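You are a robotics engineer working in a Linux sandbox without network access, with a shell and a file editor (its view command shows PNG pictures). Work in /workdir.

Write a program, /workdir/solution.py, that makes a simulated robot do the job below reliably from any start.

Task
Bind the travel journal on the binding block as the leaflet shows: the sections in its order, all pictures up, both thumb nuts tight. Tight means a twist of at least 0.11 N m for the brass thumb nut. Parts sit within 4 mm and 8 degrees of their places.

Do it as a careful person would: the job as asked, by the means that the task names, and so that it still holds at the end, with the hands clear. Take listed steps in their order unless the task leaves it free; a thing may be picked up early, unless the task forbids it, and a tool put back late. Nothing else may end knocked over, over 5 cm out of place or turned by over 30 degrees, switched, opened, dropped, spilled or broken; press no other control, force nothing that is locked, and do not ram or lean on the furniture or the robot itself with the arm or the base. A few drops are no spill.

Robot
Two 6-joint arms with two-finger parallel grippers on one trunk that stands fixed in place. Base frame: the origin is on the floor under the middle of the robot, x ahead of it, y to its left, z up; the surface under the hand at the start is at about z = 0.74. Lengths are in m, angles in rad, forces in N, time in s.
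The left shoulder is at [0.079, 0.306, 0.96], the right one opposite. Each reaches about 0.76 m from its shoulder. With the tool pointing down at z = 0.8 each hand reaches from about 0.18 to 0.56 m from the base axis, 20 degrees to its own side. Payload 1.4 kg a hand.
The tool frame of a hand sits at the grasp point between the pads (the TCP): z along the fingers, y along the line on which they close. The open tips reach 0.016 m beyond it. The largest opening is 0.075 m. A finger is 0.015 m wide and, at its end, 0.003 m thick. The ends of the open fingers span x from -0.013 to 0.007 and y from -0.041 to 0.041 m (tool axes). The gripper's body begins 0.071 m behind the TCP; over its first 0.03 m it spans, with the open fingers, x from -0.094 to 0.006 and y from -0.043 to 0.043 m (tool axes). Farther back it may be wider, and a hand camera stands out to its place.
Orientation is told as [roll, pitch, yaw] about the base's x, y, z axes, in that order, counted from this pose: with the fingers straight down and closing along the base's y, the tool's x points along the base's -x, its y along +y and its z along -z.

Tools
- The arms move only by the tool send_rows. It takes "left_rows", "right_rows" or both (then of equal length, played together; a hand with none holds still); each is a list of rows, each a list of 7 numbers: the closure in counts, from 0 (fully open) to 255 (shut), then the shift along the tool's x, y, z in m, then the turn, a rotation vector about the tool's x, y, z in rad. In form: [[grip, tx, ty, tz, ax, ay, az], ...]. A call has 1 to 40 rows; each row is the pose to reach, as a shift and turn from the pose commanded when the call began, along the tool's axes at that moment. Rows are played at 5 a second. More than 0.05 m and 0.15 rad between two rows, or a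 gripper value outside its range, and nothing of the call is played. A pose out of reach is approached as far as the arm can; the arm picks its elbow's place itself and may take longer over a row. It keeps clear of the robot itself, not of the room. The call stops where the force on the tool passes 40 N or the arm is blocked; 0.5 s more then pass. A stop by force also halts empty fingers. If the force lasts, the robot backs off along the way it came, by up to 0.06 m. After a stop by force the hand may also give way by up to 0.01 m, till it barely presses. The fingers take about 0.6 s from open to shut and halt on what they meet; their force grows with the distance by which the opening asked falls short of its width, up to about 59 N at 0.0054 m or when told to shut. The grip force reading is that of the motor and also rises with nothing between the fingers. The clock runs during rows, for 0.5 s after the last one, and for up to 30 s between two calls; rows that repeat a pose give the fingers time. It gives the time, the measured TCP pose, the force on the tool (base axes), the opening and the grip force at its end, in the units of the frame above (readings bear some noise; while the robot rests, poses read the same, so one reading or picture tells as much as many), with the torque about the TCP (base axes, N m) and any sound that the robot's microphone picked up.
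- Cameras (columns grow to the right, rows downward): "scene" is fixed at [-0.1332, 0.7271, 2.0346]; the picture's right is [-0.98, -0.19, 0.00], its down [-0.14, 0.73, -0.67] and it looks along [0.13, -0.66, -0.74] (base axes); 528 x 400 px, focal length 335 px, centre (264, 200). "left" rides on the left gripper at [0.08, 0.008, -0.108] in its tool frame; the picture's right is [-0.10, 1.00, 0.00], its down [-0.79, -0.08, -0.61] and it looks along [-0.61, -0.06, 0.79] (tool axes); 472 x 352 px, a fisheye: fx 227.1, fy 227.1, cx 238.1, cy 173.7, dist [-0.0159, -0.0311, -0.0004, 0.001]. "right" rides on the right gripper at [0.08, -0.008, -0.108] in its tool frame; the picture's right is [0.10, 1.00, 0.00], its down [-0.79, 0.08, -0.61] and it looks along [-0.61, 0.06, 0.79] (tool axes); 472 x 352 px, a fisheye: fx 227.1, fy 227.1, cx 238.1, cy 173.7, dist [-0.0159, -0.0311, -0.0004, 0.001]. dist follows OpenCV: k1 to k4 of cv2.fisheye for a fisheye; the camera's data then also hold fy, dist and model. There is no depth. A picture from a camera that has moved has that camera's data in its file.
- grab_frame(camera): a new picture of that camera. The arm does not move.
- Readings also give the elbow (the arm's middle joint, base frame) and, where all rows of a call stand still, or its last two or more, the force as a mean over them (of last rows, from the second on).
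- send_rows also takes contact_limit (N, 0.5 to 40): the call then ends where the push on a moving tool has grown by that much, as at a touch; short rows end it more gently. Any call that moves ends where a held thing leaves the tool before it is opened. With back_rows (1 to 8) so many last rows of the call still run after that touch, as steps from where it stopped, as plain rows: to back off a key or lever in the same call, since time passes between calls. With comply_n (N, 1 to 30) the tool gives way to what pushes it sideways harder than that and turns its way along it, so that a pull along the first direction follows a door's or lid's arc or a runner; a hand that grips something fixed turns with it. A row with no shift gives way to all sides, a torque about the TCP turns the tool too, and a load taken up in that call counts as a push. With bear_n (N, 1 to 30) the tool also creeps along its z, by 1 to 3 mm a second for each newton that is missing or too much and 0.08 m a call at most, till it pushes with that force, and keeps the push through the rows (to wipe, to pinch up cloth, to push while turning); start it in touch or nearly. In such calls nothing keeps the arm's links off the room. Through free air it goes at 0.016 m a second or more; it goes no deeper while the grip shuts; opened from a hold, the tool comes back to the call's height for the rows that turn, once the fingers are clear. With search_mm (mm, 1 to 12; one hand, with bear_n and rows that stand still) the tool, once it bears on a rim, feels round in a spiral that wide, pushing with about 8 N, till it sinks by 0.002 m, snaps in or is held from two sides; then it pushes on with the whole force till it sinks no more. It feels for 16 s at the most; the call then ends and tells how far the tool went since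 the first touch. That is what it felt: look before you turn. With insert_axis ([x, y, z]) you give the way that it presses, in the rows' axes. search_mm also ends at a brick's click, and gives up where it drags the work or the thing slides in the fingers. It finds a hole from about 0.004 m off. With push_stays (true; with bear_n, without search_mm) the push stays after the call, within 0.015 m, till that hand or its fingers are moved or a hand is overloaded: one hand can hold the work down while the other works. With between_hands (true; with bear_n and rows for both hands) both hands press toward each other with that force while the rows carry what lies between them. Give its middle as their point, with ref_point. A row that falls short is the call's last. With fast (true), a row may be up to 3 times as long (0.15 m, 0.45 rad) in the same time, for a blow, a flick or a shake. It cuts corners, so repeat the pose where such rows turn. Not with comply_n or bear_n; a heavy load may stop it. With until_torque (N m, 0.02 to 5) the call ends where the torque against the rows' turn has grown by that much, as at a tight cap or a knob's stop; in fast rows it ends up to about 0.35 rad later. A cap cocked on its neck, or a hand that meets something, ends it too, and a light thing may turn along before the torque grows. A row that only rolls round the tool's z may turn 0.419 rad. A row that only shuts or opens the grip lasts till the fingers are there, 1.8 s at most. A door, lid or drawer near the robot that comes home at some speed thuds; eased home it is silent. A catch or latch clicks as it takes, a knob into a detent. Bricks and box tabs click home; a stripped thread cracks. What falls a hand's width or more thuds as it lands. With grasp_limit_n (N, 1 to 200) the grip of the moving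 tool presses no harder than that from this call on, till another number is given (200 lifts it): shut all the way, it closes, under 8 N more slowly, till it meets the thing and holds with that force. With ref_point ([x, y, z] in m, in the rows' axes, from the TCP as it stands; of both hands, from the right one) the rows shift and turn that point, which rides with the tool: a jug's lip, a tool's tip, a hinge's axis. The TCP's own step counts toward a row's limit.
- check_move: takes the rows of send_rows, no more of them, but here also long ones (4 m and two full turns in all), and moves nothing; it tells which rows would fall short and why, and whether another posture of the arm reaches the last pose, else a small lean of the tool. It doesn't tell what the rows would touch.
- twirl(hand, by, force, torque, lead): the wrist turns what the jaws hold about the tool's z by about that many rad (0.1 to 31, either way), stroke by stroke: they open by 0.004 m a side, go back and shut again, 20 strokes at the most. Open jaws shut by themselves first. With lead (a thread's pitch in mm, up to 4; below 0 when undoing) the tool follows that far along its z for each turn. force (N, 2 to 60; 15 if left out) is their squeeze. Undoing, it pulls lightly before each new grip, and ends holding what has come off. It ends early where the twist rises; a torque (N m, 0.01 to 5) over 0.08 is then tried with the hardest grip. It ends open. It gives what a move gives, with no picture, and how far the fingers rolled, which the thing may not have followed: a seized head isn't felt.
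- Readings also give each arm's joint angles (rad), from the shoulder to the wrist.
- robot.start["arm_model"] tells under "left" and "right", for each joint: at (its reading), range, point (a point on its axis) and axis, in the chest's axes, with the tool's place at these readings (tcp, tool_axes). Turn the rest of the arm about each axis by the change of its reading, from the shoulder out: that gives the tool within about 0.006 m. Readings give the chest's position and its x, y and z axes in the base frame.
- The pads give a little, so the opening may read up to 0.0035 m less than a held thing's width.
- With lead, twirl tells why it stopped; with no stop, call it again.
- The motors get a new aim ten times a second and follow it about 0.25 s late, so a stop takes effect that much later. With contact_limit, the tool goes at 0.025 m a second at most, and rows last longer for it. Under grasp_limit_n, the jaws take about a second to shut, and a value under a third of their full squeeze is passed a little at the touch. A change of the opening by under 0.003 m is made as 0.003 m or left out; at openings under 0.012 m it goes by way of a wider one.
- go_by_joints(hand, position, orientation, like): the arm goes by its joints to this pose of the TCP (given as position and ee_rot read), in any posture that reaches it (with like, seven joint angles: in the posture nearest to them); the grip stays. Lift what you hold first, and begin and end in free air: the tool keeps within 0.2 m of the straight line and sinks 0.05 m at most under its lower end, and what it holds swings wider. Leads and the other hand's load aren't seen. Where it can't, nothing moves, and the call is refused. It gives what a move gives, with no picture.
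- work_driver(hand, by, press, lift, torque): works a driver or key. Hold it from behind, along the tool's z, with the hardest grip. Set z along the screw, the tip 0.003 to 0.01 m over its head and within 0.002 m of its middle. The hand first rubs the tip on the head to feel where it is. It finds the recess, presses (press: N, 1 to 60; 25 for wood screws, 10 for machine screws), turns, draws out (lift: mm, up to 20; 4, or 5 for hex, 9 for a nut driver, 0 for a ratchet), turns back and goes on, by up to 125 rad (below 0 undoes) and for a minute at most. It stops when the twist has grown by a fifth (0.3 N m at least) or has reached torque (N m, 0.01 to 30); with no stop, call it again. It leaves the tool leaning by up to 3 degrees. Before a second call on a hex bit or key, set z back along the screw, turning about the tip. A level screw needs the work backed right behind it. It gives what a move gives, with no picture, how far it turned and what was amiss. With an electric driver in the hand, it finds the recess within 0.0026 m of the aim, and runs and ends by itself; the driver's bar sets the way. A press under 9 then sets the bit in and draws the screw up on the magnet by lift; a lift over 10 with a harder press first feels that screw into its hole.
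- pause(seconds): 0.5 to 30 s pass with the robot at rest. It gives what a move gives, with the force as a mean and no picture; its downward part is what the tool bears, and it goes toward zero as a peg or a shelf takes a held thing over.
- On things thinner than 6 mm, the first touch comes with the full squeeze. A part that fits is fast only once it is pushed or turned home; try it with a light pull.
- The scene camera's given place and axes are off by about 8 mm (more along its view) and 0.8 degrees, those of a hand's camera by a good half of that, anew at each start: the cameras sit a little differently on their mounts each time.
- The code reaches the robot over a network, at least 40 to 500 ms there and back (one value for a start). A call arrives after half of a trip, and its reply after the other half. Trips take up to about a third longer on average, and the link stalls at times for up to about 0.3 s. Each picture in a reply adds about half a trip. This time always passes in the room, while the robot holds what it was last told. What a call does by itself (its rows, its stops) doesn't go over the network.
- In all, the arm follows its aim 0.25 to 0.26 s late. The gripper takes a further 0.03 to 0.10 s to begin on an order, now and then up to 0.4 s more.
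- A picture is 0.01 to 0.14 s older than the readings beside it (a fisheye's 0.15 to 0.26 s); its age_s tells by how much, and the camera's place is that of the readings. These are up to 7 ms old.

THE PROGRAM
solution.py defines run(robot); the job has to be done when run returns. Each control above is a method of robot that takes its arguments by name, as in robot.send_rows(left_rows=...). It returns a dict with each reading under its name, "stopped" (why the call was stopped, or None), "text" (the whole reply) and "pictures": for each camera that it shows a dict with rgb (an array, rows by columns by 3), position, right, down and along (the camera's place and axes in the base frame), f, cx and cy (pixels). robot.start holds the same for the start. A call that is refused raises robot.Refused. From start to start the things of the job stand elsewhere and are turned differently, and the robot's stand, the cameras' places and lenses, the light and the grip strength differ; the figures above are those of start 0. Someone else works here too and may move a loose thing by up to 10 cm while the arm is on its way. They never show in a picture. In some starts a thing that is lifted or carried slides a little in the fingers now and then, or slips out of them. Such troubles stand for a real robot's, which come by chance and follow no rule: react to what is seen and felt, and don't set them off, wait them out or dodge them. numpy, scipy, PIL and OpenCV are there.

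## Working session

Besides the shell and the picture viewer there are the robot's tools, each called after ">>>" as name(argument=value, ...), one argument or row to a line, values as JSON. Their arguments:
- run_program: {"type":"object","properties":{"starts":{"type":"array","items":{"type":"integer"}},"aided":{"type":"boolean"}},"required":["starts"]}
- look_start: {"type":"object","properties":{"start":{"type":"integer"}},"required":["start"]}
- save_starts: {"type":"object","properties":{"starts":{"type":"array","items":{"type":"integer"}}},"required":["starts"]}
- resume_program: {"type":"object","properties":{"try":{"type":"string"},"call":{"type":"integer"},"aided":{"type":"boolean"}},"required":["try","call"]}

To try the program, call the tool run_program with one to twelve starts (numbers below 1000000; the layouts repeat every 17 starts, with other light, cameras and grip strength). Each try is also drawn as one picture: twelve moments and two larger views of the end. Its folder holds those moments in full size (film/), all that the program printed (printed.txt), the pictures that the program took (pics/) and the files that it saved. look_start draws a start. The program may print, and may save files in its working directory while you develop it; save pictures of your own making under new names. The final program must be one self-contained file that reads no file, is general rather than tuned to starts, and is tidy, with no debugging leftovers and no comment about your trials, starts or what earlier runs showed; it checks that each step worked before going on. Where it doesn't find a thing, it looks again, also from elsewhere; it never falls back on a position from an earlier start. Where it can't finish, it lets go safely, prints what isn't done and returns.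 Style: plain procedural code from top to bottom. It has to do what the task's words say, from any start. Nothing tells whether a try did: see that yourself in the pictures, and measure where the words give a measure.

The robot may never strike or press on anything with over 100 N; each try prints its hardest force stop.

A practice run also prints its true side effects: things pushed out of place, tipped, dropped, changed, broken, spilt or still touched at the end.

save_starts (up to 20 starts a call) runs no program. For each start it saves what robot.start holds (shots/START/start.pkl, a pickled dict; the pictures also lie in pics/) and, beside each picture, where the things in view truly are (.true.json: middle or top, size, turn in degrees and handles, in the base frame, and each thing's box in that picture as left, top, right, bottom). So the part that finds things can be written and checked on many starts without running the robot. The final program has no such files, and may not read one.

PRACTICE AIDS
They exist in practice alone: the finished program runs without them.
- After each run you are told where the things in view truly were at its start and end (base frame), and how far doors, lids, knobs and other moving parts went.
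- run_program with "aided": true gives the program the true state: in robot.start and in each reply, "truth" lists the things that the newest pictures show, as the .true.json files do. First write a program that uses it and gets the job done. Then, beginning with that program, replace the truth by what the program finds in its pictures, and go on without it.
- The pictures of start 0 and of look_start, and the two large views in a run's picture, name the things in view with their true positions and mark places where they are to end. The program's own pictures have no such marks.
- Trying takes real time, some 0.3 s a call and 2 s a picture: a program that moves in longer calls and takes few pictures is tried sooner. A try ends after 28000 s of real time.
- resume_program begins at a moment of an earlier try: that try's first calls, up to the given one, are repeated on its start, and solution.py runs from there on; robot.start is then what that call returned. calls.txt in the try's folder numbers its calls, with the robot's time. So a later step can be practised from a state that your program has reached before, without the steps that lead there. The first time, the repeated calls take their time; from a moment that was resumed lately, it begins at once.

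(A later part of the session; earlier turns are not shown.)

>>> run_program(
  starts=[34,36,37,39,41,42,43,44,46,47,48,50],
  aided=true,
)

```text
start 34: the program ran to its end; ended at 130 s after 50 calls; force stops 0; side effects: none; picture: runs/019_start34/film.png
truly, at the start (base frame, m): binding block middle [0.523, -0.023, 0.755], turned -92.0 degrees; brass post bar middle [0.682, -0.164, 0.77], turned 166.0 degrees; black back cover middle [0.375, -0.048, 0.756], turned -72.0 degrees; purple journal section middle [0.439, -0.26, 0.756], turned -90.0 degrees; yellow journal section middle [0.484, 0.186, 0.756], turned -81.0 degrees; teal journal section middle [0.745, 0.227, 0.756], turned -81.0 degrees; red journal section middle [0.527, -0.26, 0.756], turned -90.0 degrees; green journal section middle [0.571, 0.2, 0.756], turned -81.0 degrees; pink journal section middle [0.615, -0.259, 0.756], turned -90.0 degrees; blue journal section middle [0.658, 0.213, 0.756], turned -81.0 degrees; orange journal section middle [0.351, -0.26, 0.756], turned -90.0 degrees; brown front cover middle [0.644, -0.018, 0.756], turned -100.0 degrees; leather washer middle [0.485, -0.388, 0.758], turned 90.0 degrees; leather washer middle [0.535, -0.388, 0.758], turned 90.0 degrees; brass thumb nut middle [0.52, -0.454, 0.746], turned -93.0 degrees; brass thumb nut middle [0.338, -0.392, 0.746], turned -54.0 degrees
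truly, at the end (base frame, m): binding block middle [0.523, -0.023, 0.755], turned -92.0 degrees; brass post bar middle [0.682, -0.164, 0.77], turned 166.0 degrees; black back cover middle [0.375, -0.048, 0.756], turned -72.0 degrees; purple journal section middle [0.439, -0.26, 0.756], turned -90.0 degrees; yellow journal section middle [0.484, 0.186, 0.756], turned -81.0 degrees; teal journal section middle [0.745, 0.227, 0.756], turned -81.0 degrees; red journal section middle [0.527, -0.26, 0.756], turned -90.0 degrees; green journal section middle [0.571, 0.2, 0.756], turned -81.0 degrees; pink journal section middle [0.615, -0.259, 0.756], turned -90.0 degrees; blue journal section middle [0.658, 0.213, 0.756], turned -81.0 degrees; orange journal section middle [0.351, -0.26, 0.756], turned -90.0 degrees; brown front cover middle [0.644, -0.018, 0.756], turned -100.0 degrees; leather washer middle [0.485, -0.388, 0.758], turned 90.0 degrees; leather washer middle [0.535, -0.388, 0.758], turned 90.0 degrees; brass thumb nut middle [0.52, -0.454, 0.746], turned -93.0 degrees; brass thumb nut middle [0.338, -0.392, 0.746], turned -54.0 degrees
truly, parts that move: white card box left front ear turns from 90 (shut) to 0 (open) degrees: -0 at the start, -0 to -0 on the way, -0 at the end
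## checkpoint survey call 35 t=58.1
errors [  1.59 -23.74   2.96 -28.98   5.63  45.8   -0.17   0.32   0.04   0.02  -0.24  -0.38   3.89  -0.38   0.52] [ -3.52 -20.43   7.76  -5.45 -13.02  50.96   0.17  -0.32   1.67  -0.35   0.82   0.99  -0.54   0.68  -0.23] 48
block [-0.8 -0.3  0.  -0.2]; purple [-0.5 -0.1  0.   0.2]; yellow [-0.4 -0.3  0.  -0.1]; teal [-1.6  0.   0.   0.3]; red [-0.9  0.1  0.   0.2]; green [-0.6 -0.5  0.   0. ]; pink [-1.3 -0.6  0.   0.2]; blue [-1.1  0.1  0.   0.2]; orange [-0.2 -0.4  0.   0.2]; back [ 0.  -0.9 -0.5  0. ]; front [-1.6 -0.6 -0.5  0. ]; 
## checkpoint end call 50 t=129.7

start 36: the program ran to its end; ended at 137 s after 49 calls; force stops 0; side effects: none; picture: runs/019_start36/film.png
truly, at the start (base frame, m): binding block middle [0.507, 0.015, 0.755], turned -96.0 degrees; brass post bar middle [0.347, -0.328, 0.77], turned -156.0 degrees; black back cover middle [0.361, 0.006, 0.756], turned -77.0 degrees; purple journal section middle [0.461, -0.195, 0.756], turned -90.0 degrees; yellow journal section middle [0.394, 0.313, 0.756], turned -107.0 degrees; teal journal section middle [0.646, 0.234, 0.756], turned -107.0 degrees; red journal section middle [0.549, -0.195, 0.756], turned -90.0 degrees; green journal section middle [0.478, 0.287, 0.756], turned -107.0 degrees; pink journal section middle [0.637, -0.195, 0.756], turned -90.0 degrees; blue journal section middle [0.562, 0.26, 0.756], turned -107.0 degrees; orange journal section middle [0.373, -0.195, 0.756], turned -90.0 degrees; brown front cover middle [0.634, 0.033, 0.756], turned -78.0 degrees; leather washer middle [0.519, -0.328, 0.758], turned 91.0 degrees; leather washer middle [0.569, -0.327, 0.758], turned 91.0 degrees; brass thumb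 nut middle [0.402, -0.423, 0.746], turned 36.0 degrees; drying rest middle [0.505, -0.195, 0.747], turned -90.0 degrees
truly, at the end (base frame, m): binding block middle [0.507, 0.015, 0.755], turned -96.0 degrees; brass post bar middle [0.347, -0.328, 0.77], turned -156.0 degrees; black back cover middle [0.361, 0.006, 0.756], turned -77.0 degrees; purple journal section middle [0.461, -0.195, 0.756], turned -90.0 degrees; yellow journal section middle [0.394, 0.313, 0.756], turned -107.0 degrees; teal journal section middle [0.646, 0.234, 0.756], turned -107.0 degrees; red journal section middle [0.549, -0.195, 0.756], turned -90.0 degrees; green journal section middle [0.478, 0.287, 0.756], turned -107.0 degrees; pink journal section middle [0.637, -0.195, 0.756], turned -90.0 degrees; blue journal section middle [0.562, 0.26, 0.756], turned -107.0 degrees; orange journal section middle [0.373, -0.195, 0.756], turned -90.0 degrees; brown front cover middle [0.634, 0.033, 0.756], turned -78.0 degrees; leather washer middle [0.519, -0.328, 0.758], turned 91.0 degrees; leather washer middle [0.569, -0.327, 0.758], turned 91.0 degrees; brass thumb nut middle [0.708, -0.383, 0.746], turned -103.0 degrees; brass thumb nut middle [0.336, -0.433, 0.746], turned 32.0 degrees
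## checkpoint survey call 35 t=66.1
errors [  4.08 -14.92  -9.01 -53.89   3.7  -21.79   0.35   0.85   0.59  -0.15  -0.45   0.04   5.75  -0.03   0.65] [ -0.78 -14.66   0.9   31.66  11.53  39.36  -0.35  -0.85   2.27  -0.01   0.91   0.75   1.33  -3.22  -0.86] 49
block [-0.8  0.   0.  -0.7]; purple [-0.3 -0.5  0.   0. ]; yellow [ 0.4 -1.1  0.  -0.5]; teal [-0.3 -0.8  0.  -0.6]; red [-0.6 -0.7  0.   0. ]; green [ 0.8 -1.5  0.  -0.5]; pink [-0.5 -0.9  0.   0. ]; blue [ 0.3 -0.5  0.  -0.5]; orange [-0.5 -0.5  0.   0.1]; back [-0.6  0.  -0.5  0.1]; front [-1.2 -0.6 -0.5  0.2]; 
## checkpoint end call 49 t=136.8

start 37: the program ran to its end; ended at 137 s after 50 calls; force stops 0; side effects: none; picture: runs/019_start37/film.png
truly, at the start (base frame, m): binding block middle [0.46, 0.064, 0.755], turned -99.0 degrees; brass post bar middle [0.309, -0.304, 0.77], turned -116.0 degrees; black back cover middle [0.305, 0.105, 0.756], turned -93.0 degrees; purple journal section middle [0.384, -0.153, 0.756], turned -89.0 degrees; yellow journal section middle [0.334, 0.378, 0.756], turned -102.0 degrees; teal journal section middle [0.592, 0.324, 0.756], turned -102.0 degrees; red journal section middle [0.472, -0.151, 0.756], turned -89.0 degrees; green journal section middle [0.42, 0.36, 0.756], turned -102.0 degrees; pink journal section middle [0.56, -0.149, 0.756], turned -89.0 degrees; blue journal section middle [0.506, 0.342, 0.756], turned -102.0 degrees; orange journal section middle [0.296, -0.154, 0.756], turned -89.0 degrees; brown front cover middle [0.602, 0.058, 0.756], turned -104.0 degrees; leather washer middle [0.474, -0.288, 0.758], turned 90.0 degrees; leather washer middle [0.524, -0.288, 0.758], turned 90.0 degrees; brass thumb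 nut middle [0.589, -0.264, 0.754], turned 152.0 degrees; brass thumb nut middle [0.572, -0.385, 0.746], turned 157.0 degrees
truly, at the end (base frame, m): binding block middle [0.46, 0.064, 0.755], turned -99.0 degrees; brass post bar middle [0.309, -0.304, 0.77], turned -116.0 degrees; black back cover middle [0.305, 0.105, 0.756], turned -93.0 degrees; purple journal section middle [0.384, -0.153, 0.756], turned -89.0 degrees; yellow journal section middle [0.334, 0.378, 0.756], turned -102.0 degrees; teal journal section middle [0.592, 0.324, 0.756], turned -102.0 degrees; red journal section middle [0.472, -0.151, 0.756], turned -89.0 degrees; green journal section middle [0.42, 0.36, 0.756], turned -102.0 degrees; pink journal section middle [0.56, -0.149, 0.756], turned -89.0 degrees; blue journal section middle [0.506, 0.342, 0.756], turned -102.0 degrees; orange journal section middle [0.296, -0.154, 0.756], turned -89.0 degrees; brown front cover middle [0.602, 0.058, 0.756], turned -104.0 degrees; leather washer middle [0.474, -0.288, 0.758], turned 90.0 degrees; leather washer middle [0.524, -0.288, 0.758], turned 90.0 degrees; brass thumb nut middle [0.589, -0.264, 0.754], turned 152.0 degrees; drying rest middle [0.305, 0.105, 0.747], turned -93.0 degrees
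truly, parts that move: white card box left side turns from 90 (shut) to 0 (open) degrees: 0 at the start, 0 to 0 on the way, 0 at the end; white card box left back ear turns from 90 (shut) to 0 (open) degrees: 0 at the start, 0 to 0 on the way, 0 at the end; white card box left lid wing turns from 90 (shut) to 0 (open) degrees: 0 at the start, 0 to 0 on the way, 0 at the end
## checkpoint survey call 35 t=63.4
errors [ -1.84 -15.41  -1.43  24.78 -14.34  17.01  -0.74   0.34   2.52   0.53   0.03   0.95   3.11   0.86   0.15] [ -4.99 -17.84  -6.06  30.07 -29.72  19.49   0.74  -0.34  -0.06   0.29   1.36  -0.33   4.97  -0.02  -1.21] 48
block [-2.5  0.4  0.   0.4]; purple [-0.9  0.4  0.   0.3]; yellow [-1.8 -0.9  0.   0.2]; teal [-1.7 -0.4  0.   0.2]; red [-1.3  0.1  0.   0.3]; green [-2.  -0.9  0.   0.3]; pink [-1.6  0.3  0.   0.4]; blue [-1.4 -0.4  0.   0.2]; orange [-0.6 -0.6  0.   0.4]; back [-1.9 -0.1 -0.5 -0.2]; front [-2.3  0.7 -0.5  0.5]; 
## checkpoint end call 50 t=136.8

start 39: the program ran to its end; ended at 123 s after 49 calls; force stops 0; side effects: none; picture: runs/019_start39/film.png
truly, at the start (base frame, m): binding block middle [0.366, 0.013, 0.755], turned -89.0 degrees; brass post bar middle [0.519, -0.366, 0.77], turned -75.0 degrees; black back cover middle [0.25, 0.062, 0.756], turned -103.0 degrees; purple journal section middle [0.297, -0.195, 0.756], turned -92.0 degrees; yellow journal section middle [0.214, 0.269, 0.756], turned -88.0 degrees; teal journal section middle [0.478, 0.278, 0.756], turned -88.0 degrees; red journal section middle [0.384, -0.199, 0.756], turned -92.0 degrees; green journal section middle [0.302, 0.272, 0.756], turned -88.0 degrees; pink journal section middle [0.472, -0.202, 0.756], turned -92.0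 degrees; blue journal section middle [0.39, 0.275, 0.756], turned -88.0 degrees; orange journal section middle [0.209, -0.192, 0.756], turned -92.0 degrees; brown front cover middle [0.5, -0.011, 0.756], turned -100.0 degrees; leather washer middle [0.287, -0.354, 0.758], turned 94.0 degrees; leather washer middle [0.337, -0.35, 0.758], turned 94.0 degrees; brass thumb nut middle [0.233, -0.068, 0.746], turned -12.0 degrees; brass thumb nut middle [0.471, -0.46, 0.746], turned 52.0 degrees
truly, at the end (base frame, m): binding block middle [0.366, 0.013, 0.755], turned -89.0 degrees; brass post bar middle [0.519, -0.366, 0.77], turned -75.0 degrees; black back cover middle [0.25, 0.062, 0.756], turned -103.0 degrees; purple journal section middle [0.297, -0.195, 0.756], turned -92.0 degrees; yellow journal section middle [0.214, 0.269, 0.756], turned -88.0 degrees; teal journal section middle [0.478, 0.278, 0.756], turned -88.0 degrees; red journal section middle [0.384, -0.199, 0.756], turned -92.0 degrees; green journal section middle [0.302, 0.272, 0.756], turned -88.0 degrees; pink journal section middle [0.472, -0.202, 0.756], turned -92.0 degrees; blue journal section middle [0.39, 0.275, 0.756], turned -88.0 degrees; orange journal section middle [0.209, -0.192, 0.756], turned -92.0 degrees; brown front cover middle [0.5, -0.011, 0.756], turned -100.0 degrees; leather washer middle [0.287, -0.354, 0.758], turned 94.0 degrees; leather washer middle [0.337, -0.35, 0.758], turned 94.0 degrees; drying rest middle [0.25, 0.062, 0.747], turned -103.0 degrees; fittings board middle [0.297, -0.353, 0.749], turned -86.0 degrees
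## checkpoint survey call 35 t=57.6
errors [  1.42 -16.19   6.3  -48.55 -13.31  45.98   0.62  -0.41   0.35   0.34  -0.65  -0.33   3.21  -4.64   0.87] [  4.24 -18.44   6.16 -31.73  20.74   6.4   -0.62   0.41  -0.1    0.9    0.24  -0.6    5.6   -3.31  -0.57] 48
block [-1.9 -0.5  0.  -0.2]; purple [-1.5  0.1  0.  -0.2]; yellow [-0.1 -0.3  0.  -0.1]; teal [-1.5 -0.6  0.  -0.2]; red [-0.8  0.5  0.  -0.2]; green [-0.2 -0.3  0.  -0.2]; pink [-0.6 -0.1  0.  -0.2]; blue [-0.9 -0.3  0.  -0.2]; orange [-1.5  0.5  0.  -0.2]; back [-1.3 -0.5 -0.5  0.2]; front [-2.4 -0.3 -0.5  0.5]; 
## checkpoint end call 49 t=122.8

start 41: the program ran to its end; ended at 133 s after 50 calls; force stops 0; side effects: none; picture: runs/019_start41/film.png
truly, at the start (base frame, m): binding block middle [0.512, 0.017, 0.755], turned -96.0 degrees; brass post bar middle [0.618, -0.409, 0.77], turned 21.0 degrees; black back cover middle [0.387, 0.039, 0.756], turned -91.0 degrees; purple journal section middle [0.441, -0.193, 0.756], turned -94.0 degrees; yellow journal section middle [0.369, 0.236, 0.756], turned -83.0 degrees; teal journal section middle [0.631, 0.269, 0.756], turned -83.0 degrees; red journal section middle [0.529, -0.199, 0.756], turned -94.0 degrees; green journal section middle [0.456, 0.247, 0.756], turned -83.0 degrees; pink journal section middle [0.616, -0.206, 0.756], turned -94.0 degrees; blue journal section middle [0.543, 0.258, 0.756], turned -83.0 degrees; orange journal section middle [0.353, -0.186, 0.756], turned -94.0 degrees; brown front cover middle [0.664, -0.009, 0.756], turned -100.0 degrees; leather washer middle [0.485, -0.338, 0.758], turned 90.0 degrees; leather washer middle [0.535, -0.338, 0.758], turned 90.0 degrees; brass thumb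 nut middle [0.48, -0.412, 0.746], turned -169.0 degrees; brass thumb nut middle [0.325, -0.305, 0.746], turned -111.0 degrees
truly, at the end (base frame, m): binding block middle [0.512, 0.017, 0.755], turned -96.0 degrees; brass post bar middle [0.618, -0.409, 0.77], turned 21.0 degrees; black back cover middle [0.387, 0.039, 0.756], turned -91.0 degrees; purple journal section middle [0.441, -0.193, 0.756], turned -94.0 degrees; yellow journal section middle [0.369, 0.236, 0.756], turned -83.0 degrees; teal journal section middle [0.631, 0.269, 0.756], turned -83.0 degrees; red journal section middle [0.529, -0.199, 0.756], turned -94.0 degrees; green journal section middle [0.456, 0.247, 0.756], turned -83.0 degrees; pink journal section middle [0.616, -0.206, 0.756], turned -94.0 degrees; blue journal section middle [0.543, 0.258, 0.756], turned -83.0 degrees; orange journal section middle [0.353, -0.186, 0.756], turned -94.0 degrees; brown front cover middle [0.664, -0.009, 0.756], turned -100.0 degrees; leather washer middle [0.485, -0.338, 0.758], turned 90.0 degrees; leather washer middle [0.535, -0.338, 0.758], turned 90.0 degrees; brass thumb nut middle [0.543, -0.386, 0.746], turned -169.0 degrees; brass thumb nut middle [0.325, -0.305, 0.746], turned -111.0 degrees
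truly, parts that move: white card box left front ear turns from 90 (shut) to 0 (open) degrees: -0 at the start, -0 to -0 on the way, -0 at the end
## checkpoint survey call 35 t=61.7
errors [ -6.58 -19.04  33.52 -14.28 -27.72  12.51  -0.39  -0.12   2.03  -0.21  -0.63   0.17   5.64   2.53   0.98] [  2.74 -23.81  -1.8   88.36  20.41 -45.38   0.39   0.12   1.2    0.83  -0.43   0.14   6.67   2.82   0.03] 48
block [-0.5 -0.8  0.  -0.3]; purple [-0.3 -0.3  0.  -0.3]; yellow [-0.1 -0.3  0.   0.1]; teal [ 0.  -0.7  0.   0.3]; red [-1.  -1.1  0.  -0.3]; green [ 0.2 -0.6  0.   0.1]; pink [ 0.  -0.6  0.  -0.2]; blue [ 0.8 -0.8  0.   0.1]; orange [ 0.  -0.8  0.  -0.3]; back [-0.5 -0.9 -0.5  0.1]; front [-0.3 -1.  -0.5  0. ]; 
## checkpoint end call 50 t=132.3

start 42: the program ran to its end; ended at 129 s after 50 calls; force stops 0; side effects: none; picture: runs/019_start42/film.png
truly, at the start (base frame, m): binding block middle [0.498, 0.091, 0.755], turned -84.0 degrees; brass post bar middle [0.492, -0.361, 0.77], turned 105.0 degrees; black back cover middle [0.369, 0.078, 0.756], turned -81.0 degrees; purple journal section middle [0.462, -0.132, 0.756], turned -95.0 degrees; yellow journal section middle [0.385, 0.349, 0.756], turned -99.0 degrees; teal journal section middle [0.646, 0.307, 0.756], turned -99.0 degrees; red journal section middle [0.549, -0.14, 0.756], turned -95.0 degrees; green journal section middle [0.472, 0.335, 0.756], turned -99.0 degrees; pink journal section middle [0.637, -0.148, 0.756], turned -95.0 degrees; blue journal section middle [0.559, 0.321, 0.756], turned -99.0 degrees; orange journal section middle [0.374, -0.124, 0.756], turned -95.0 degrees; brown front cover middle [0.615, 0.057, 0.756], turned -84.0 degrees;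 leather washer middle [0.486, -0.282, 0.758], turned 90.0 degrees; leather washer middle [0.536, -0.282, 0.758], turned 90.0 degrees; drying rest middle [0.369, 0.078, 0.747], turned -81.0 degrees; fittings board middle [0.496, -0.282, 0.749], turned -90.0 degrees
truly, at the end (base frame, m): binding block middle [0.498, 0.091, 0.755], turned -84.0 degrees; brass post bar middle [0.492, -0.361, 0.77], turned 105.0 degrees; black back cover middle [0.369, 0.078, 0.756], turned -81.0 degrees; purple journal section middle [0.462, -0.132, 0.756], turned -95.0 degrees; yellow journal section middle [0.385, 0.349, 0.756], turned -99.0 degrees; teal journal section middle [0.646, 0.307, 0.756], turned -99.0 degrees; red journal section middle [0.549, -0.14, 0.756], turned -95.0 degrees; green journal section middle [0.472, 0.335, 0.756], turned -99.0 degrees; pink journal section middle [0.637, -0.148, 0.756], turned -95.0 degrees; blue journal section middle [0.559, 0.321, 0.756], turned -99.0 degrees; orange journal section middle [0.374, -0.124, 0.756], turned -95.0 degrees; brown front cover middle [0.615, 0.057, 0.756], turned -84.0 degrees; leather washer middle [0.486, -0.282, 0.758], turned 90.0 degrees; leather washer middle [0.536, -0.282, 0.758], turned 90.0 degrees; brass thumb nut middle [0.681, -0.3, 0.746], turned -8.0 degrees; drying rest middle [0.369, 0.078, 0.747], turned -81.0 degrees
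## checkpoint survey call 35 t=60.8
errors [  1.56 -20.33   6.23  48.37   3.37  65.38   0.79   0.5    3.81   0.7    0.11   1.22   1.02   0.02   0.57] [  5.85 -17.62  22.43   9.29  35.7  -10.45  -0.79  -0.5    2.31  -0.34   1.17   1.02  -0.41  -3.05  -1.34] 54
block [-1.1  0.4  0.  -0.5]; purple [-1.1 -0.2  0.  -0.1]; yellow [-0.3  0.3  0.  -0.1]; teal [-0.8  0.8  0.  -0.1]; red [-0.6 -0.2  0.  -0.2]; green [-0.2  0.5  0.  -0.2]; pink [-0.6  0.   0.   0. ]; blue [-0.4  0.9  0.  -0.1]; orange [-0.5 -0.2  0.  -0.1]; back [-1.3  0.1 -0.5  0.4]; front [-1.6  0.2 -0.5 -0.2]; 
## checkpoint end call 50 t=128.8

start 43: the program ran to its end; ended at 130 s after 50 calls; force stops 0; side effects: none; picture: runs/019_start43/film.png
truly, at the start (base frame, m): binding block middle [0.486, 0.167, 0.755], turned -89.0 degrees; brass post bar middle [0.557, -0.255, 0.77], turned -159.0 degrees; black back cover middle [0.366, 0.168, 0.756], turned -96.0 degrees; purple journal section middle [0.417, -0.039, 0.756], turned -93.0 degrees; yellow journal section middle [0.337, 0.397, 0.756], turned -94.0 degrees; teal journal section middle [0.6, 0.381, 0.756], turned -94.0 degrees; red journal section middle [0.505, -0.044, 0.756], turned -93.0 degrees; green journal section middle [0.425, 0.392, 0.756], turned -94.0 degrees; pink journal section middle [0.593, -0.049, 0.756], turned -93.0 degrees; blue journal section middle [0.512, 0.386, 0.756], turned -94.0 degrees; orange journal section middle [0.33, -0.034, 0.756], turned -93.0 degrees; brown front cover middle [0.604, 0.167, 0.756], turned -87.0 degrees; leather washer middle [0.435, -0.188, 0.758], turned 90.0 degrees; leather washer middle [0.485, -0.188, 0.758], turned 90.0 degrees; brass thumb nut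 middle [0.274, -0.147, 0.746], turned -106.0 degrees; brass thumb nut middle [0.338, -0.2, 0.754], turned 6.0 degrees
truly, at the end (base frame, m): binding block middle [0.486, 0.167, 0.755], turned -89.0 degrees; brass post bar middle [0.557, -0.255, 0.77], turned -159.0 degrees; black back cover middle [0.366, 0.168, 0.756], turned -96.0 degrees; purple journal section middle [0.417, -0.039, 0.756], turned -93.0 degrees; yellow journal section middle [0.337, 0.397, 0.756], turned -94.0 degrees; teal journal section middle [0.6, 0.381, 0.756], turned -94.0 degrees; red journal section middle [0.505, -0.044, 0.756], turned -93.0 degrees; green journal section middle [0.425, 0.392, 0.756], turned -94.0 degrees; pink journal section middle [0.593, -0.049, 0.756], turned -93.0 degrees; blue journal section middle [0.512, 0.386, 0.756], turned -94.0 degrees; orange journal section middle [0.33, -0.034, 0.756], turned -93.0 degrees; brown front cover middle [0.604, 0.167, 0.756], turned -87.0 degrees; leather washer middle [0.435, -0.188, 0.758], turned 90.0 degrees; leather washer middle [0.485, -0.188, 0.758], turned 90.0 degrees; brass thumb nut middle [0.274, -0.147, 0.746], turned -106.0 degrees; brass thumb nut middle [0.338, -0.2, 0.754], turned 6.0 degrees
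truly, parts that move: white card box left back ear turns from 90 (shut) to 0 (open) degrees: 0 at the start, 0 to 0 on the way, 0 at the end; white card box front wall turns from 90 (shut) to 0 (open) degrees: -0 at the start, -0 to -0 on the way, -0 at the end; white card box left lid wing turns from 90 (shut) to 0 (open) degrees: 0 at the start, 0 to 0 on the way, 0 at the end; white card box back wall turns from 90 (shut) to 0 (open) degrees: -0 at the start, -0 to -0 on the way, -0 at the end; white card box left side turns from 90 (shut) to 0 (open) degrees: 0 at the start, 0 to 0 on the way, 0 at the end
## checkpoint survey call 35 t=59.1
errors [  0.98 -14.74   1.14  14.01  -2.63   5.71  -0.15  -0.41   3.08   0.19  -0.06   1.56   1.72  -0.66   0.08] [ -2.63 -25.89   0.65  -9.22  -5.34  22.13   0.15   0.41  -1.     0.06   0.61  -0.19  -4.64   0.52  -0.38] 50
block [-1.1 -0.3  0.  -0.3]; purple [-0.2 -0.3  0.  -0.4]; yellow [-1.1  0.1  0.   0.5]; teal [-0.9 -0.9  0.   0.5]; red [-1.1 -0.2  0.  -0.3]; green [-1.4 -0.5  0.   0.4]; pink [-1.2 -0.1  0.  -0.2]; blue [ 0.1 -0.2  0.   0.4]; orange [-0.8 -0.1  0.  -0.3]; back [-0.2 -0.4 -0.5 -0.1]; front [-0.9 -0.1 -0.5  0.6]; 
## checkpoint end call 50 t=129.9

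start 44: the program ran to its end; ended at 129 s after 50 calls; force stops 0; side effects: none; picture: runs/019_start44/film.png
truly, at the start (base frame, m): binding block middle [0.504, 0.095, 0.755], turned -101.0 degrees; brass post bar middle [0.674, -0.277, 0.77], turned -81.0 degrees; black back cover middle [0.37, 0.039, 0.756], turned -81.0 degrees; purple journal section middle [0.451, -0.156, 0.756], turned -87.0 degrees; yellow journal section middle [0.376, 0.315, 0.756], turned -83.0 degrees; teal journal section middle [0.638, 0.349, 0.756], turned -83.0 degrees; red journal section middle [0.539, -0.151, 0.756], turned -87.0 degrees; green journal section middle [0.464, 0.326, 0.756], turned -83.0 degrees; pink journal section middle [0.627, -0.146, 0.756], turned -87.0 degrees; blue journal section middle [0.551, 0.338, 0.756], turned -83.0 degrees; orange journal section middle [0.363, -0.161, 0.756], turned -87.0 degrees; brown front cover middle [0.659, 0.122, 0.756], turned -79.0 degrees; leather washer middle [0.485, -0.288, 0.758], turned 90.0 degrees; leather washer middle [0.535, -0.288, 0.758], turned 90.0 degrees; brass thumb nut middle [0.67, -0.346, 0.746], turned -25.0 degrees; brass thumb nut middle [0.669, -0.013, 0.746], turned -149.0 degrees
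truly, at the end (base frame, m): binding block middle [0.504, 0.095, 0.755], turned -101.0 degrees; brass post bar middle [0.674, -0.277, 0.77], turned -81.0 degrees; black back cover middle [0.37, 0.039, 0.756], turned -81.0 degrees; purple journal section middle [0.451, -0.156, 0.756], turned -87.0 degrees; yellow journal section middle [0.376, 0.315, 0.756], turned -83.0 degrees; teal journal section middle [0.638, 0.349, 0.756], turned -83.0 degrees; red journal section middle [0.539, -0.151, 0.756], turned -87.0 degrees; green journal section middle [0.464, 0.326, 0.756], turned -83.0 degrees; pink journal section middle [0.627, -0.146, 0.756], turned -87.0 degrees; blue journal section middle [0.551, 0.338, 0.756], turned -83.0 degrees; orange journal section middle [0.363, -0.161, 0.756], turned -87.0 degrees; brown front cover middle [0.659, 0.122, 0.756], turned -79.0 degrees; leather washer middle [0.485, -0.288, 0.758], turned 90.0 degrees; leather washer middle [0.535, -0.288, 0.758], turned 90.0 degrees; brass thumb nut middle [0.669, -0.013, 0.746], turned -149.0 degrees; drying rest middle [0.37, 0.039, 0.747], turned -81.0 degrees
truly, parts that move: white card box left front ear turns from 90 (shut) to 0 (open) degrees: -0 at the start, -0 to -0 on the way, -0 at the end
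## checkpoint survey call 35 t=58.3
errors [  6.45 -13.67   3.74  36.45  13.37  24.99  -0.04   0.69   2.57   0.29   0.14   1.06   3.29   1.1    0.58] [ -7.04 -24.32  22.45  41.75 -23.22 -15.6    0.04  -0.69   0.94  -0.06   2.04   0.81   0.64   0.08  -2.34] 49
block [-0.9  0.7  0.   0. ]; purple [-0.3 -0.3  0.   0.4]; yellow [-0.5  0.5  0.   0.3]; teal [-0.9  0.2  0.   0.3]; red [-0.7 -0.2  0.   0.4]; green [-1.4  0.6  0.   0.3]; pink [-1.1 -0.1  0.   0.2]; blue [-0.9  0.2  0.   0.3]; orange [ 0.1 -0.2  0.   0.4]; back [-0.9  0.4 -0.5 -0.1]; front [-1.6  1.4 -0.5  0. ]; 
## checkpoint end call 50 t=128.5

start 46: the program ran to its end; ended at 128 s after 50 calls; force stops 0; side effects: none; picture: runs/019_start46/film.png
truly, at the start (base frame, m): binding block middle [0.46, 0.123, 0.755], turned -89.0 degrees; brass post bar middle [0.275, -0.22, 0.77], turned -153.0 degrees; black back cover middle [0.334, 0.161, 0.756], turned -68.0 degrees; purple journal section middle [0.412, -0.091, 0.756], turned -94.0 degrees; yellow journal section middle [0.325, 0.363, 0.756], turned -85.0 degrees; teal journal section middle [0.588, 0.387, 0.756], turned -85.0 degrees; red journal section middle [0.5, -0.097, 0.756], turned -94.0 degrees; green journal section middle [0.413, 0.371, 0.756], turned -85.0 degrees; pink journal section middle [0.588, -0.104, 0.756], turned -94.0 degrees; blue journal section middle [0.5, 0.379, 0.756], turned -85.0 degrees; orange journal section middle [0.325, -0.084, 0.756], turned -94.0 degrees; brown front cover middle [0.574, 0.163, 0.756], turned -101.0 degrees; leather washer middle [0.435, -0.236, 0.758], turned 90.0 degrees; brass thumb nut middle [0.519, -0.298, 0.746], turned -159.0 degrees; drying rest middle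 [0.334, 0.161, 0.747], turned -68.0 degrees; drying rest middle [0.456, -0.094, 0.747], turned -94.0 degrees
truly, at the end (base frame, m): binding block middle [0.46, 0.123, 0.755], turned -89.0 degrees; brass post bar middle [0.275, -0.22, 0.77], turned -153.0 degrees; black back cover middle [0.334, 0.161, 0.756], turned -68.0 degrees; purple journal section middle [0.412, -0.091, 0.756], turned -94.0 degrees; yellow journal section middle [0.325, 0.363, 0.756], turned -85.0 degrees; teal journal section middle [0.588, 0.387, 0.756], turned -85.0 degrees; red journal section middle [0.5, -0.097, 0.756], turned -94.0 degrees; green journal section middle [0.413, 0.371, 0.756], turned -85.0 degrees; pink journal section middle [0.588, -0.104, 0.756], turned -94.0 degrees; blue journal section middle [0.5, 0.379, 0.756], turned -85.0 degrees; orange journal section middle [0.325, -0.084, 0.756], turned -94.0 degrees; brown front cover middle [0.574, 0.163, 0.756], turned -101.0 degrees; leather washer middle [0.435, -0.236, 0.758], turned 90.0 degrees; leather washer middle [0.485, -0.237, 0.758], turned 90.0 degrees; brass thumb nut middle [0.519, -0.298, 0.746], turned -159.0 degrees; drying rest middle [0.334, 0.161, 0.747], turned -68.0 degrees
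truly, parts that move: white card box left back ear turns from 90 (shut) to 0 (open) degrees: 0 at the start, 0 to 0 on the way, 0 at the end; white card box left lid wing turns from 90 (shut) to 0 (open) degrees: 0 at the start, 0 to 0 on the way, 0 at the end; white card box left front ear turns from 90 (shut) to 0 (open) degrees: -0 at the start, -0 to -0 on the way, -0 at the end; white card box inner wall turns from 90 (shut) to 0 (open) degrees: 0 at the start, 0 to 0 on the way, 0 at the end
## checkpoint survey call 35 t=58.8
errors [  2.13 -14.03   1.59  54.72  18.31  15.33   0.51   1.27   2.31   0.91   0.18   0.62   4.06   0.19  -0.13] [  2.62 -20.44  21.51  -3.13   2.98 -64.51  -0.51  -1.27   0.39  -0.39   1.14   0.31  -2.58   0.07  -2.07] 55
block [-1.1  0.2  0.  -0.1]; purple [-0.8 -0.2  0.  -0.1]; yellow [-1.4  0.5  0.   0.3]; teal [-2.5  0.7  0.   0.4]; red [-1.3 -0.6  0.  -0.1]; green [-2.   0.5  0.   0.4]; pink [-1.3  0.3  0.   0. ]; blue [-1.1  0.7  0.   0.4]; orange [-1.6 -1.1  0.   0. ]; back [-1.4  0.9 -0.5 -0.5]; front [-2.3  0.8 -0.5  0.2]; 
## checkpoint end call 50 t=127.6

start 47: the program ran to its end; ended at 134 s after 50 calls; force stops 0; side effects: none; picture: runs/019_start47/film.png
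truly, at the start (base frame, m): binding block middle [0.518, 0.096, 0.755], turned -96.0 degrees; brass post bar middle [0.576, -0.342, 0.77], turned -108.0 degrees; black back cover middle [0.375, 0.103, 0.756], turned -108.0 degrees; purple journal section middle [0.465, -0.13, 0.756], turned -90.0 degrees; yellow journal section middle [0.377, 0.343, 0.756], turned -99.0 degrees; teal journal section middle [0.638, 0.302, 0.756], turned -99.0 degrees; red journal section middle [0.553, -0.13, 0.756], turned -90.0 degrees; green journal section middle [0.464, 0.329, 0.756], turned -99.0 degrees; pink journal section middle [0.641, -0.13, 0.756], turned -90.0 degrees; blue journal section middle [0.551, 0.316, 0.756], turned -99.0 degrees; orange journal section middle [0.377, -0.129, 0.756], turned -90.0 degrees; brown front cover middle [0.676, 0.111, 0.756], turned -86.0 degrees; leather washer middle [0.438, -0.274, 0.758], turned 93.0 degrees; leather washer middle [0.488, -0.271, 0.758], turned 93.0 degrees; brass thumb nut middle [0.378, -0.368, 0.746], turned 34.0 degrees; brass thumb nut middle [0.713, -0.153, 0.746], turned -158.0 degrees
truly, at the end (base frame, m): binding block middle [0.518, 0.096, 0.755], turned -96.0 degrees; brass post bar middle [0.576, -0.342, 0.77], turned -108.0 degrees; black back cover middle [0.375, 0.103, 0.756], turned -108.0 degrees; purple journal section middle [0.465, -0.13, 0.756], turned -90.0 degrees; yellow journal section middle [0.377, 0.343, 0.756], turned -99.0 degrees; teal journal section middle [0.638, 0.302, 0.756], turned -99.0 degrees; red journal section middle [0.553, -0.13, 0.756], turned -90.0 degrees; green journal section middle [0.464, 0.329, 0.756], turned -99.0 degrees; pink journal section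 middle [0.641, -0.13, 0.756], turned -90.0 degrees; blue journal section middle [0.551, 0.316, 0.756], turned -99.0 degrees; orange journal section middle [0.377, -0.129, 0.756], turned -90.0 degrees; brown front cover middle [0.676, 0.111, 0.756], turned -86.0 degrees; leather washer middle [0.438, -0.274, 0.758], turned 93.0 degrees; leather washer middle [0.488, -0.271, 0.758], turned 93.0 degrees; brass thumb nut middle [0.378, -0.368, 0.746], turned 34.0 degrees; brass thumb nut middle [0.713, -0.153, 0.746], turned -158.0 degrees
truly, parts that move: white card box left front ear turns from 90 (shut) to 0 (open) degrees: -0 at the start, -0 to -0 on the way, -0 at the end
## checkpoint survey call 35 t=61.6
errors [ 6.01 -9.89  3.35  1.03 19.96  7.79 -0.9   0.03  2.06 -0.34 -0.48  1.01  3.37  0.24  0.65] [-14.33 -16.6   -3.77  73.63 -40.55 -20.9    0.9   -0.03   0.58   1.34   0.19   0.15   2.6    2.39  -0.33] 48
block [-0.7 -1.   0.  -0.1]; purple [-0.4 -1.   0.  -0.2]; yellow [ 0.  -0.9  0.   0. ]; teal [-0.8 -1.3  0.   0.1]; red [-0.9 -1.3  0.  -0.3]; green [-0.1 -0.7  0.   0. ]; pink [-1.  -1.9  0.  -0.3]; blue [-0.3 -1.3  0.   0. ]; orange [-0.7 -1.3  0.  -0.3]; back [-0.1 -0.8 -0.5  0.3]; front [-1.4 -0.1 -0.5 -0.2]; 
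## checkpoint end call 50 t=133.6

start 48: the program ran to its end; ended at 131 s after 50 calls; force stops 0; side effects: none; picture: runs/019_start48/film.png
truly, at the start (base frame, m): binding block middle [0.407, 0.027, 0.755], turned -74.0 degrees; brass post bar middle [0.385, -0.405, 0.77], turned 15.0 degrees; black back cover middle [0.279, 0.053, 0.756], turned -89.0 degrees; purple journal section middle [0.361, -0.195, 0.756], turned -90.0 degrees; yellow journal section middle [0.27, 0.273, 0.756], turned -80.0 degrees; teal journal section middle [0.53, 0.318, 0.756], turned -80.0 degrees; red journal section middle [0.449, -0.195, 0.756], turned -90.0 degrees; green journal section middle [0.357, 0.288, 0.756], turned -80.0 degrees; pink journal section middle [0.537, -0.195, 0.756], turned -90.0 degrees; blue journal section middle [0.444, 0.303, 0.756], turned -80.0 degrees; orange journal section middle [0.273, -0.195, 0.756], turned -90.0 degrees; brown front cover middle [0.55, 0.023, 0.756], turned -90.0 degrees; leather washer middle [0.382, -0.322, 0.758], turned 91.0 degrees; leather washer middle [0.432, -0.322, 0.758], turned 91.0 degrees; brass thumb nut middle [0.491, -0.404, 0.746], turned 81.0 degrees; brass thumb nut middle [0.21, -0.135, 0.746], turned -151.0 degrees
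truly, at the end (base frame, m): binding block middle [0.407, 0.027, 0.755], turned -74.0 degrees; brass post bar middle [0.385, -0.405, 0.77], turned 15.0 degrees; black back cover middle [0.279, 0.053, 0.756], turned -89.0 degrees; purple journal section middle [0.361, -0.195, 0.756], turned -90.0 degrees; yellow journal section middle [0.27, 0.273, 0.756], turned -80.0 degrees; teal journal section middle [0.53, 0.318, 0.756], turned -80.0 degrees; red journal section middle [0.449, -0.195, 0.756], turned -90.0 degrees; green journal section middle [0.357, 0.288, 0.756], turned -80.0 degrees; pink journal section middle [0.537, -0.195, 0.756], turned -90.0 degrees; blue journal section middle [0.444, 0.303, 0.756], turned -80.0 degrees; orange journal section middle [0.273, -0.195, 0.756], turned -90.0 degrees; brown front cover middle [0.55, 0.023, 0.756], turned -90.0 degrees; leather washer middle [0.382, -0.322, 0.758], turned 91.0 degrees; leather washer middle [0.432, -0.322, 0.758], turned 91.0 degrees; brass thumb nut middle [0.491, -0.404, 0.746], turned 81.0 degrees; brass thumb nut middle [0.21, -0.135, 0.746], turned -151.0 degrees
## checkpoint survey call 35 t=59.6
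errors [  2.93  -8.44  -1.83  26.72  16.79 -13.64   0.81   0.56   0.99   0.23  -0.67   0.21   5.15   0.03   0.53] [  5.86 -15.59  22.07 -11.97  18.2   21.82  -0.81  -0.56   1.59   0.77   0.66   0.14   5.93   0.12  -0.54] 51
block [-1.2  0.   0.  -0.3]; purple [-1.5 -0.8  0.   0.1]; yellow [-1.   0.2  0.  -0.4]; teal [-0.9 -1.1  0.  -0.4]; red [-1.6 -0.8  0.   0.1]; green [-1.2  0.   0.  -0.4]; pink [-1.2 -0.6  0.   0.1]; blue [-2.2 -0.5  0.  -0.4]; orange [-1.6 -0.9  0.   0.1]; back [-2.1  0.3 -0.5 -0.3]; front [-1.5 -0.4 -0.5 -0.3]; 
## checkpoint end call 50 t=130.9

start 50: the program ran to its end; ended at 133 s after 50 calls; force stops 0; side effects: none; picture: runs/019_start50/film.png
truly, at the start (base frame, m): binding block middle [0.407, 0.175, 0.755], turned -101.0 degrees; brass post bar middle [0.617, -0.264, 0.77], turned 134.0 degrees; black back cover middle [0.257, 0.216, 0.756], turned -90.0 degrees; purple journal section middle [0.36, -0.044, 0.756], turned -94.0 degrees; yellow journal section middle [0.293, 0.458, 0.756], turned -99.0 degrees; teal journal section middle [0.554, 0.417, 0.756], turned -99.0 degrees; red journal section middle [0.447, -0.05, 0.756], turned -94.0 degrees; green journal section middle [0.38, 0.444, 0.756], turned -99.0 degrees; pink journal section middle [0.535, -0.057, 0.756], turned -94.0 degrees; blue journal section middle [0.467, 0.431, 0.756], turned -99.0 degrees; orange journal section middle [0.272, -0.037, 0.756], turned -94.0 degrees; brown front cover middle [0.548, 0.215, 0.756], turned -96.0 degrees; leather washer middle [0.385, -0.188, 0.758], turned 90.0 degrees; leather washer middle [0.435, -0.188, 0.758], turned 90.0 degrees; brass thumb nut middle [0.258, -0.226, 0.746], turned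 -117.0 degrees; brass thumb nut middle [0.217, 0.076, 0.746], turned -103.0 degrees
truly, at the end (base frame, m): binding block middle [0.407, 0.175, 0.755], turned -101.0 degrees; brass post bar middle [0.617, -0.264, 0.77], turned 134.0 degrees; black back cover middle [0.257, 0.216, 0.756], turned -90.0 degrees; purple journal section middle [0.36, -0.044, 0.756], turned -94.0 degrees; yellow journal section middle [0.293, 0.458, 0.756], turned -99.0 degrees; teal journal section middle [0.554, 0.417, 0.756], turned -99.0 degrees; red journal section middle [0.447, -0.05, 0.756], turned -94.0 degrees; green journal section middle [0.38, 0.444, 0.756], turned -99.0 degrees; pink journal section middle [0.535, -0.057, 0.756], turned -94.0 degrees; blue journal section middle [0.467, 0.431, 0.756], turned -99.0 degrees; orange journal section middle [0.272, -0.037, 0.756], turned -94.0 degrees; brown front cover middle [0.548, 0.215, 0.756], turned -96.0 degrees; leather washer middle [0.385, -0.188, 0.758], turned 90.0 degrees; leather washer middle [0.435, -0.188, 0.758], turned 90.0 degrees; brass thumb nut middle [0.258, -0.226, 0.746], turned -117.0 degrees; brass thumb nut middle [0.217, 0.076, 0.746], turned -103.0 degrees
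truly, parts that move: white card box left side turns from 90 (shut) to 0 (open) degrees: 0 at the start, 0 to 0 on the way, 0 at the end; white card box left back ear turns from 90 (shut) to 0 (open) degrees: 0 at the start, 0 to 0 on the way, 0 at the end; white card box left front ear turns from 90 (shut) to 0 (open) degrees: -0 at the start, -0 to -0 on the way, -0 at the end
## checkpoint survey call 35 t=62.6
errors [ 10.84 -12.85   9.5   10.56  43.42 -59.7    1.92   0.37   2.23   0.43   0.07   0.66   2.46   3.74  -0.97] [  6.53 -22.38  12.77  84.02  37.49 -26.39  -1.92  -0.37  -1.23  -0.2    1.01  -0.48   0.37   6.05  -1.07] 50
block [ 0.   0.8  0.  -0.7]; purple [-1.6  1.2  0.  -0.6]; yellow [ 2.   2.2  0.  -0.4]; teal [ 1.1 -0.6  0.  -0.4]; red [-1.3  0.   0.  -0.6]; green [ 1.8  1.7  0.  -0.5]; pink [-1.1  0.3  0.  -0.5]; blue [ 1.1  0.   0.  -0.4]; orange [-1.8  1.2  0.  -0.6]; back [ 0.2  2.  -0.5 -0.3]; front [-0.5  0.3 -0.5  0.2]; 
## checkpoint end call 50 t=132.9
```

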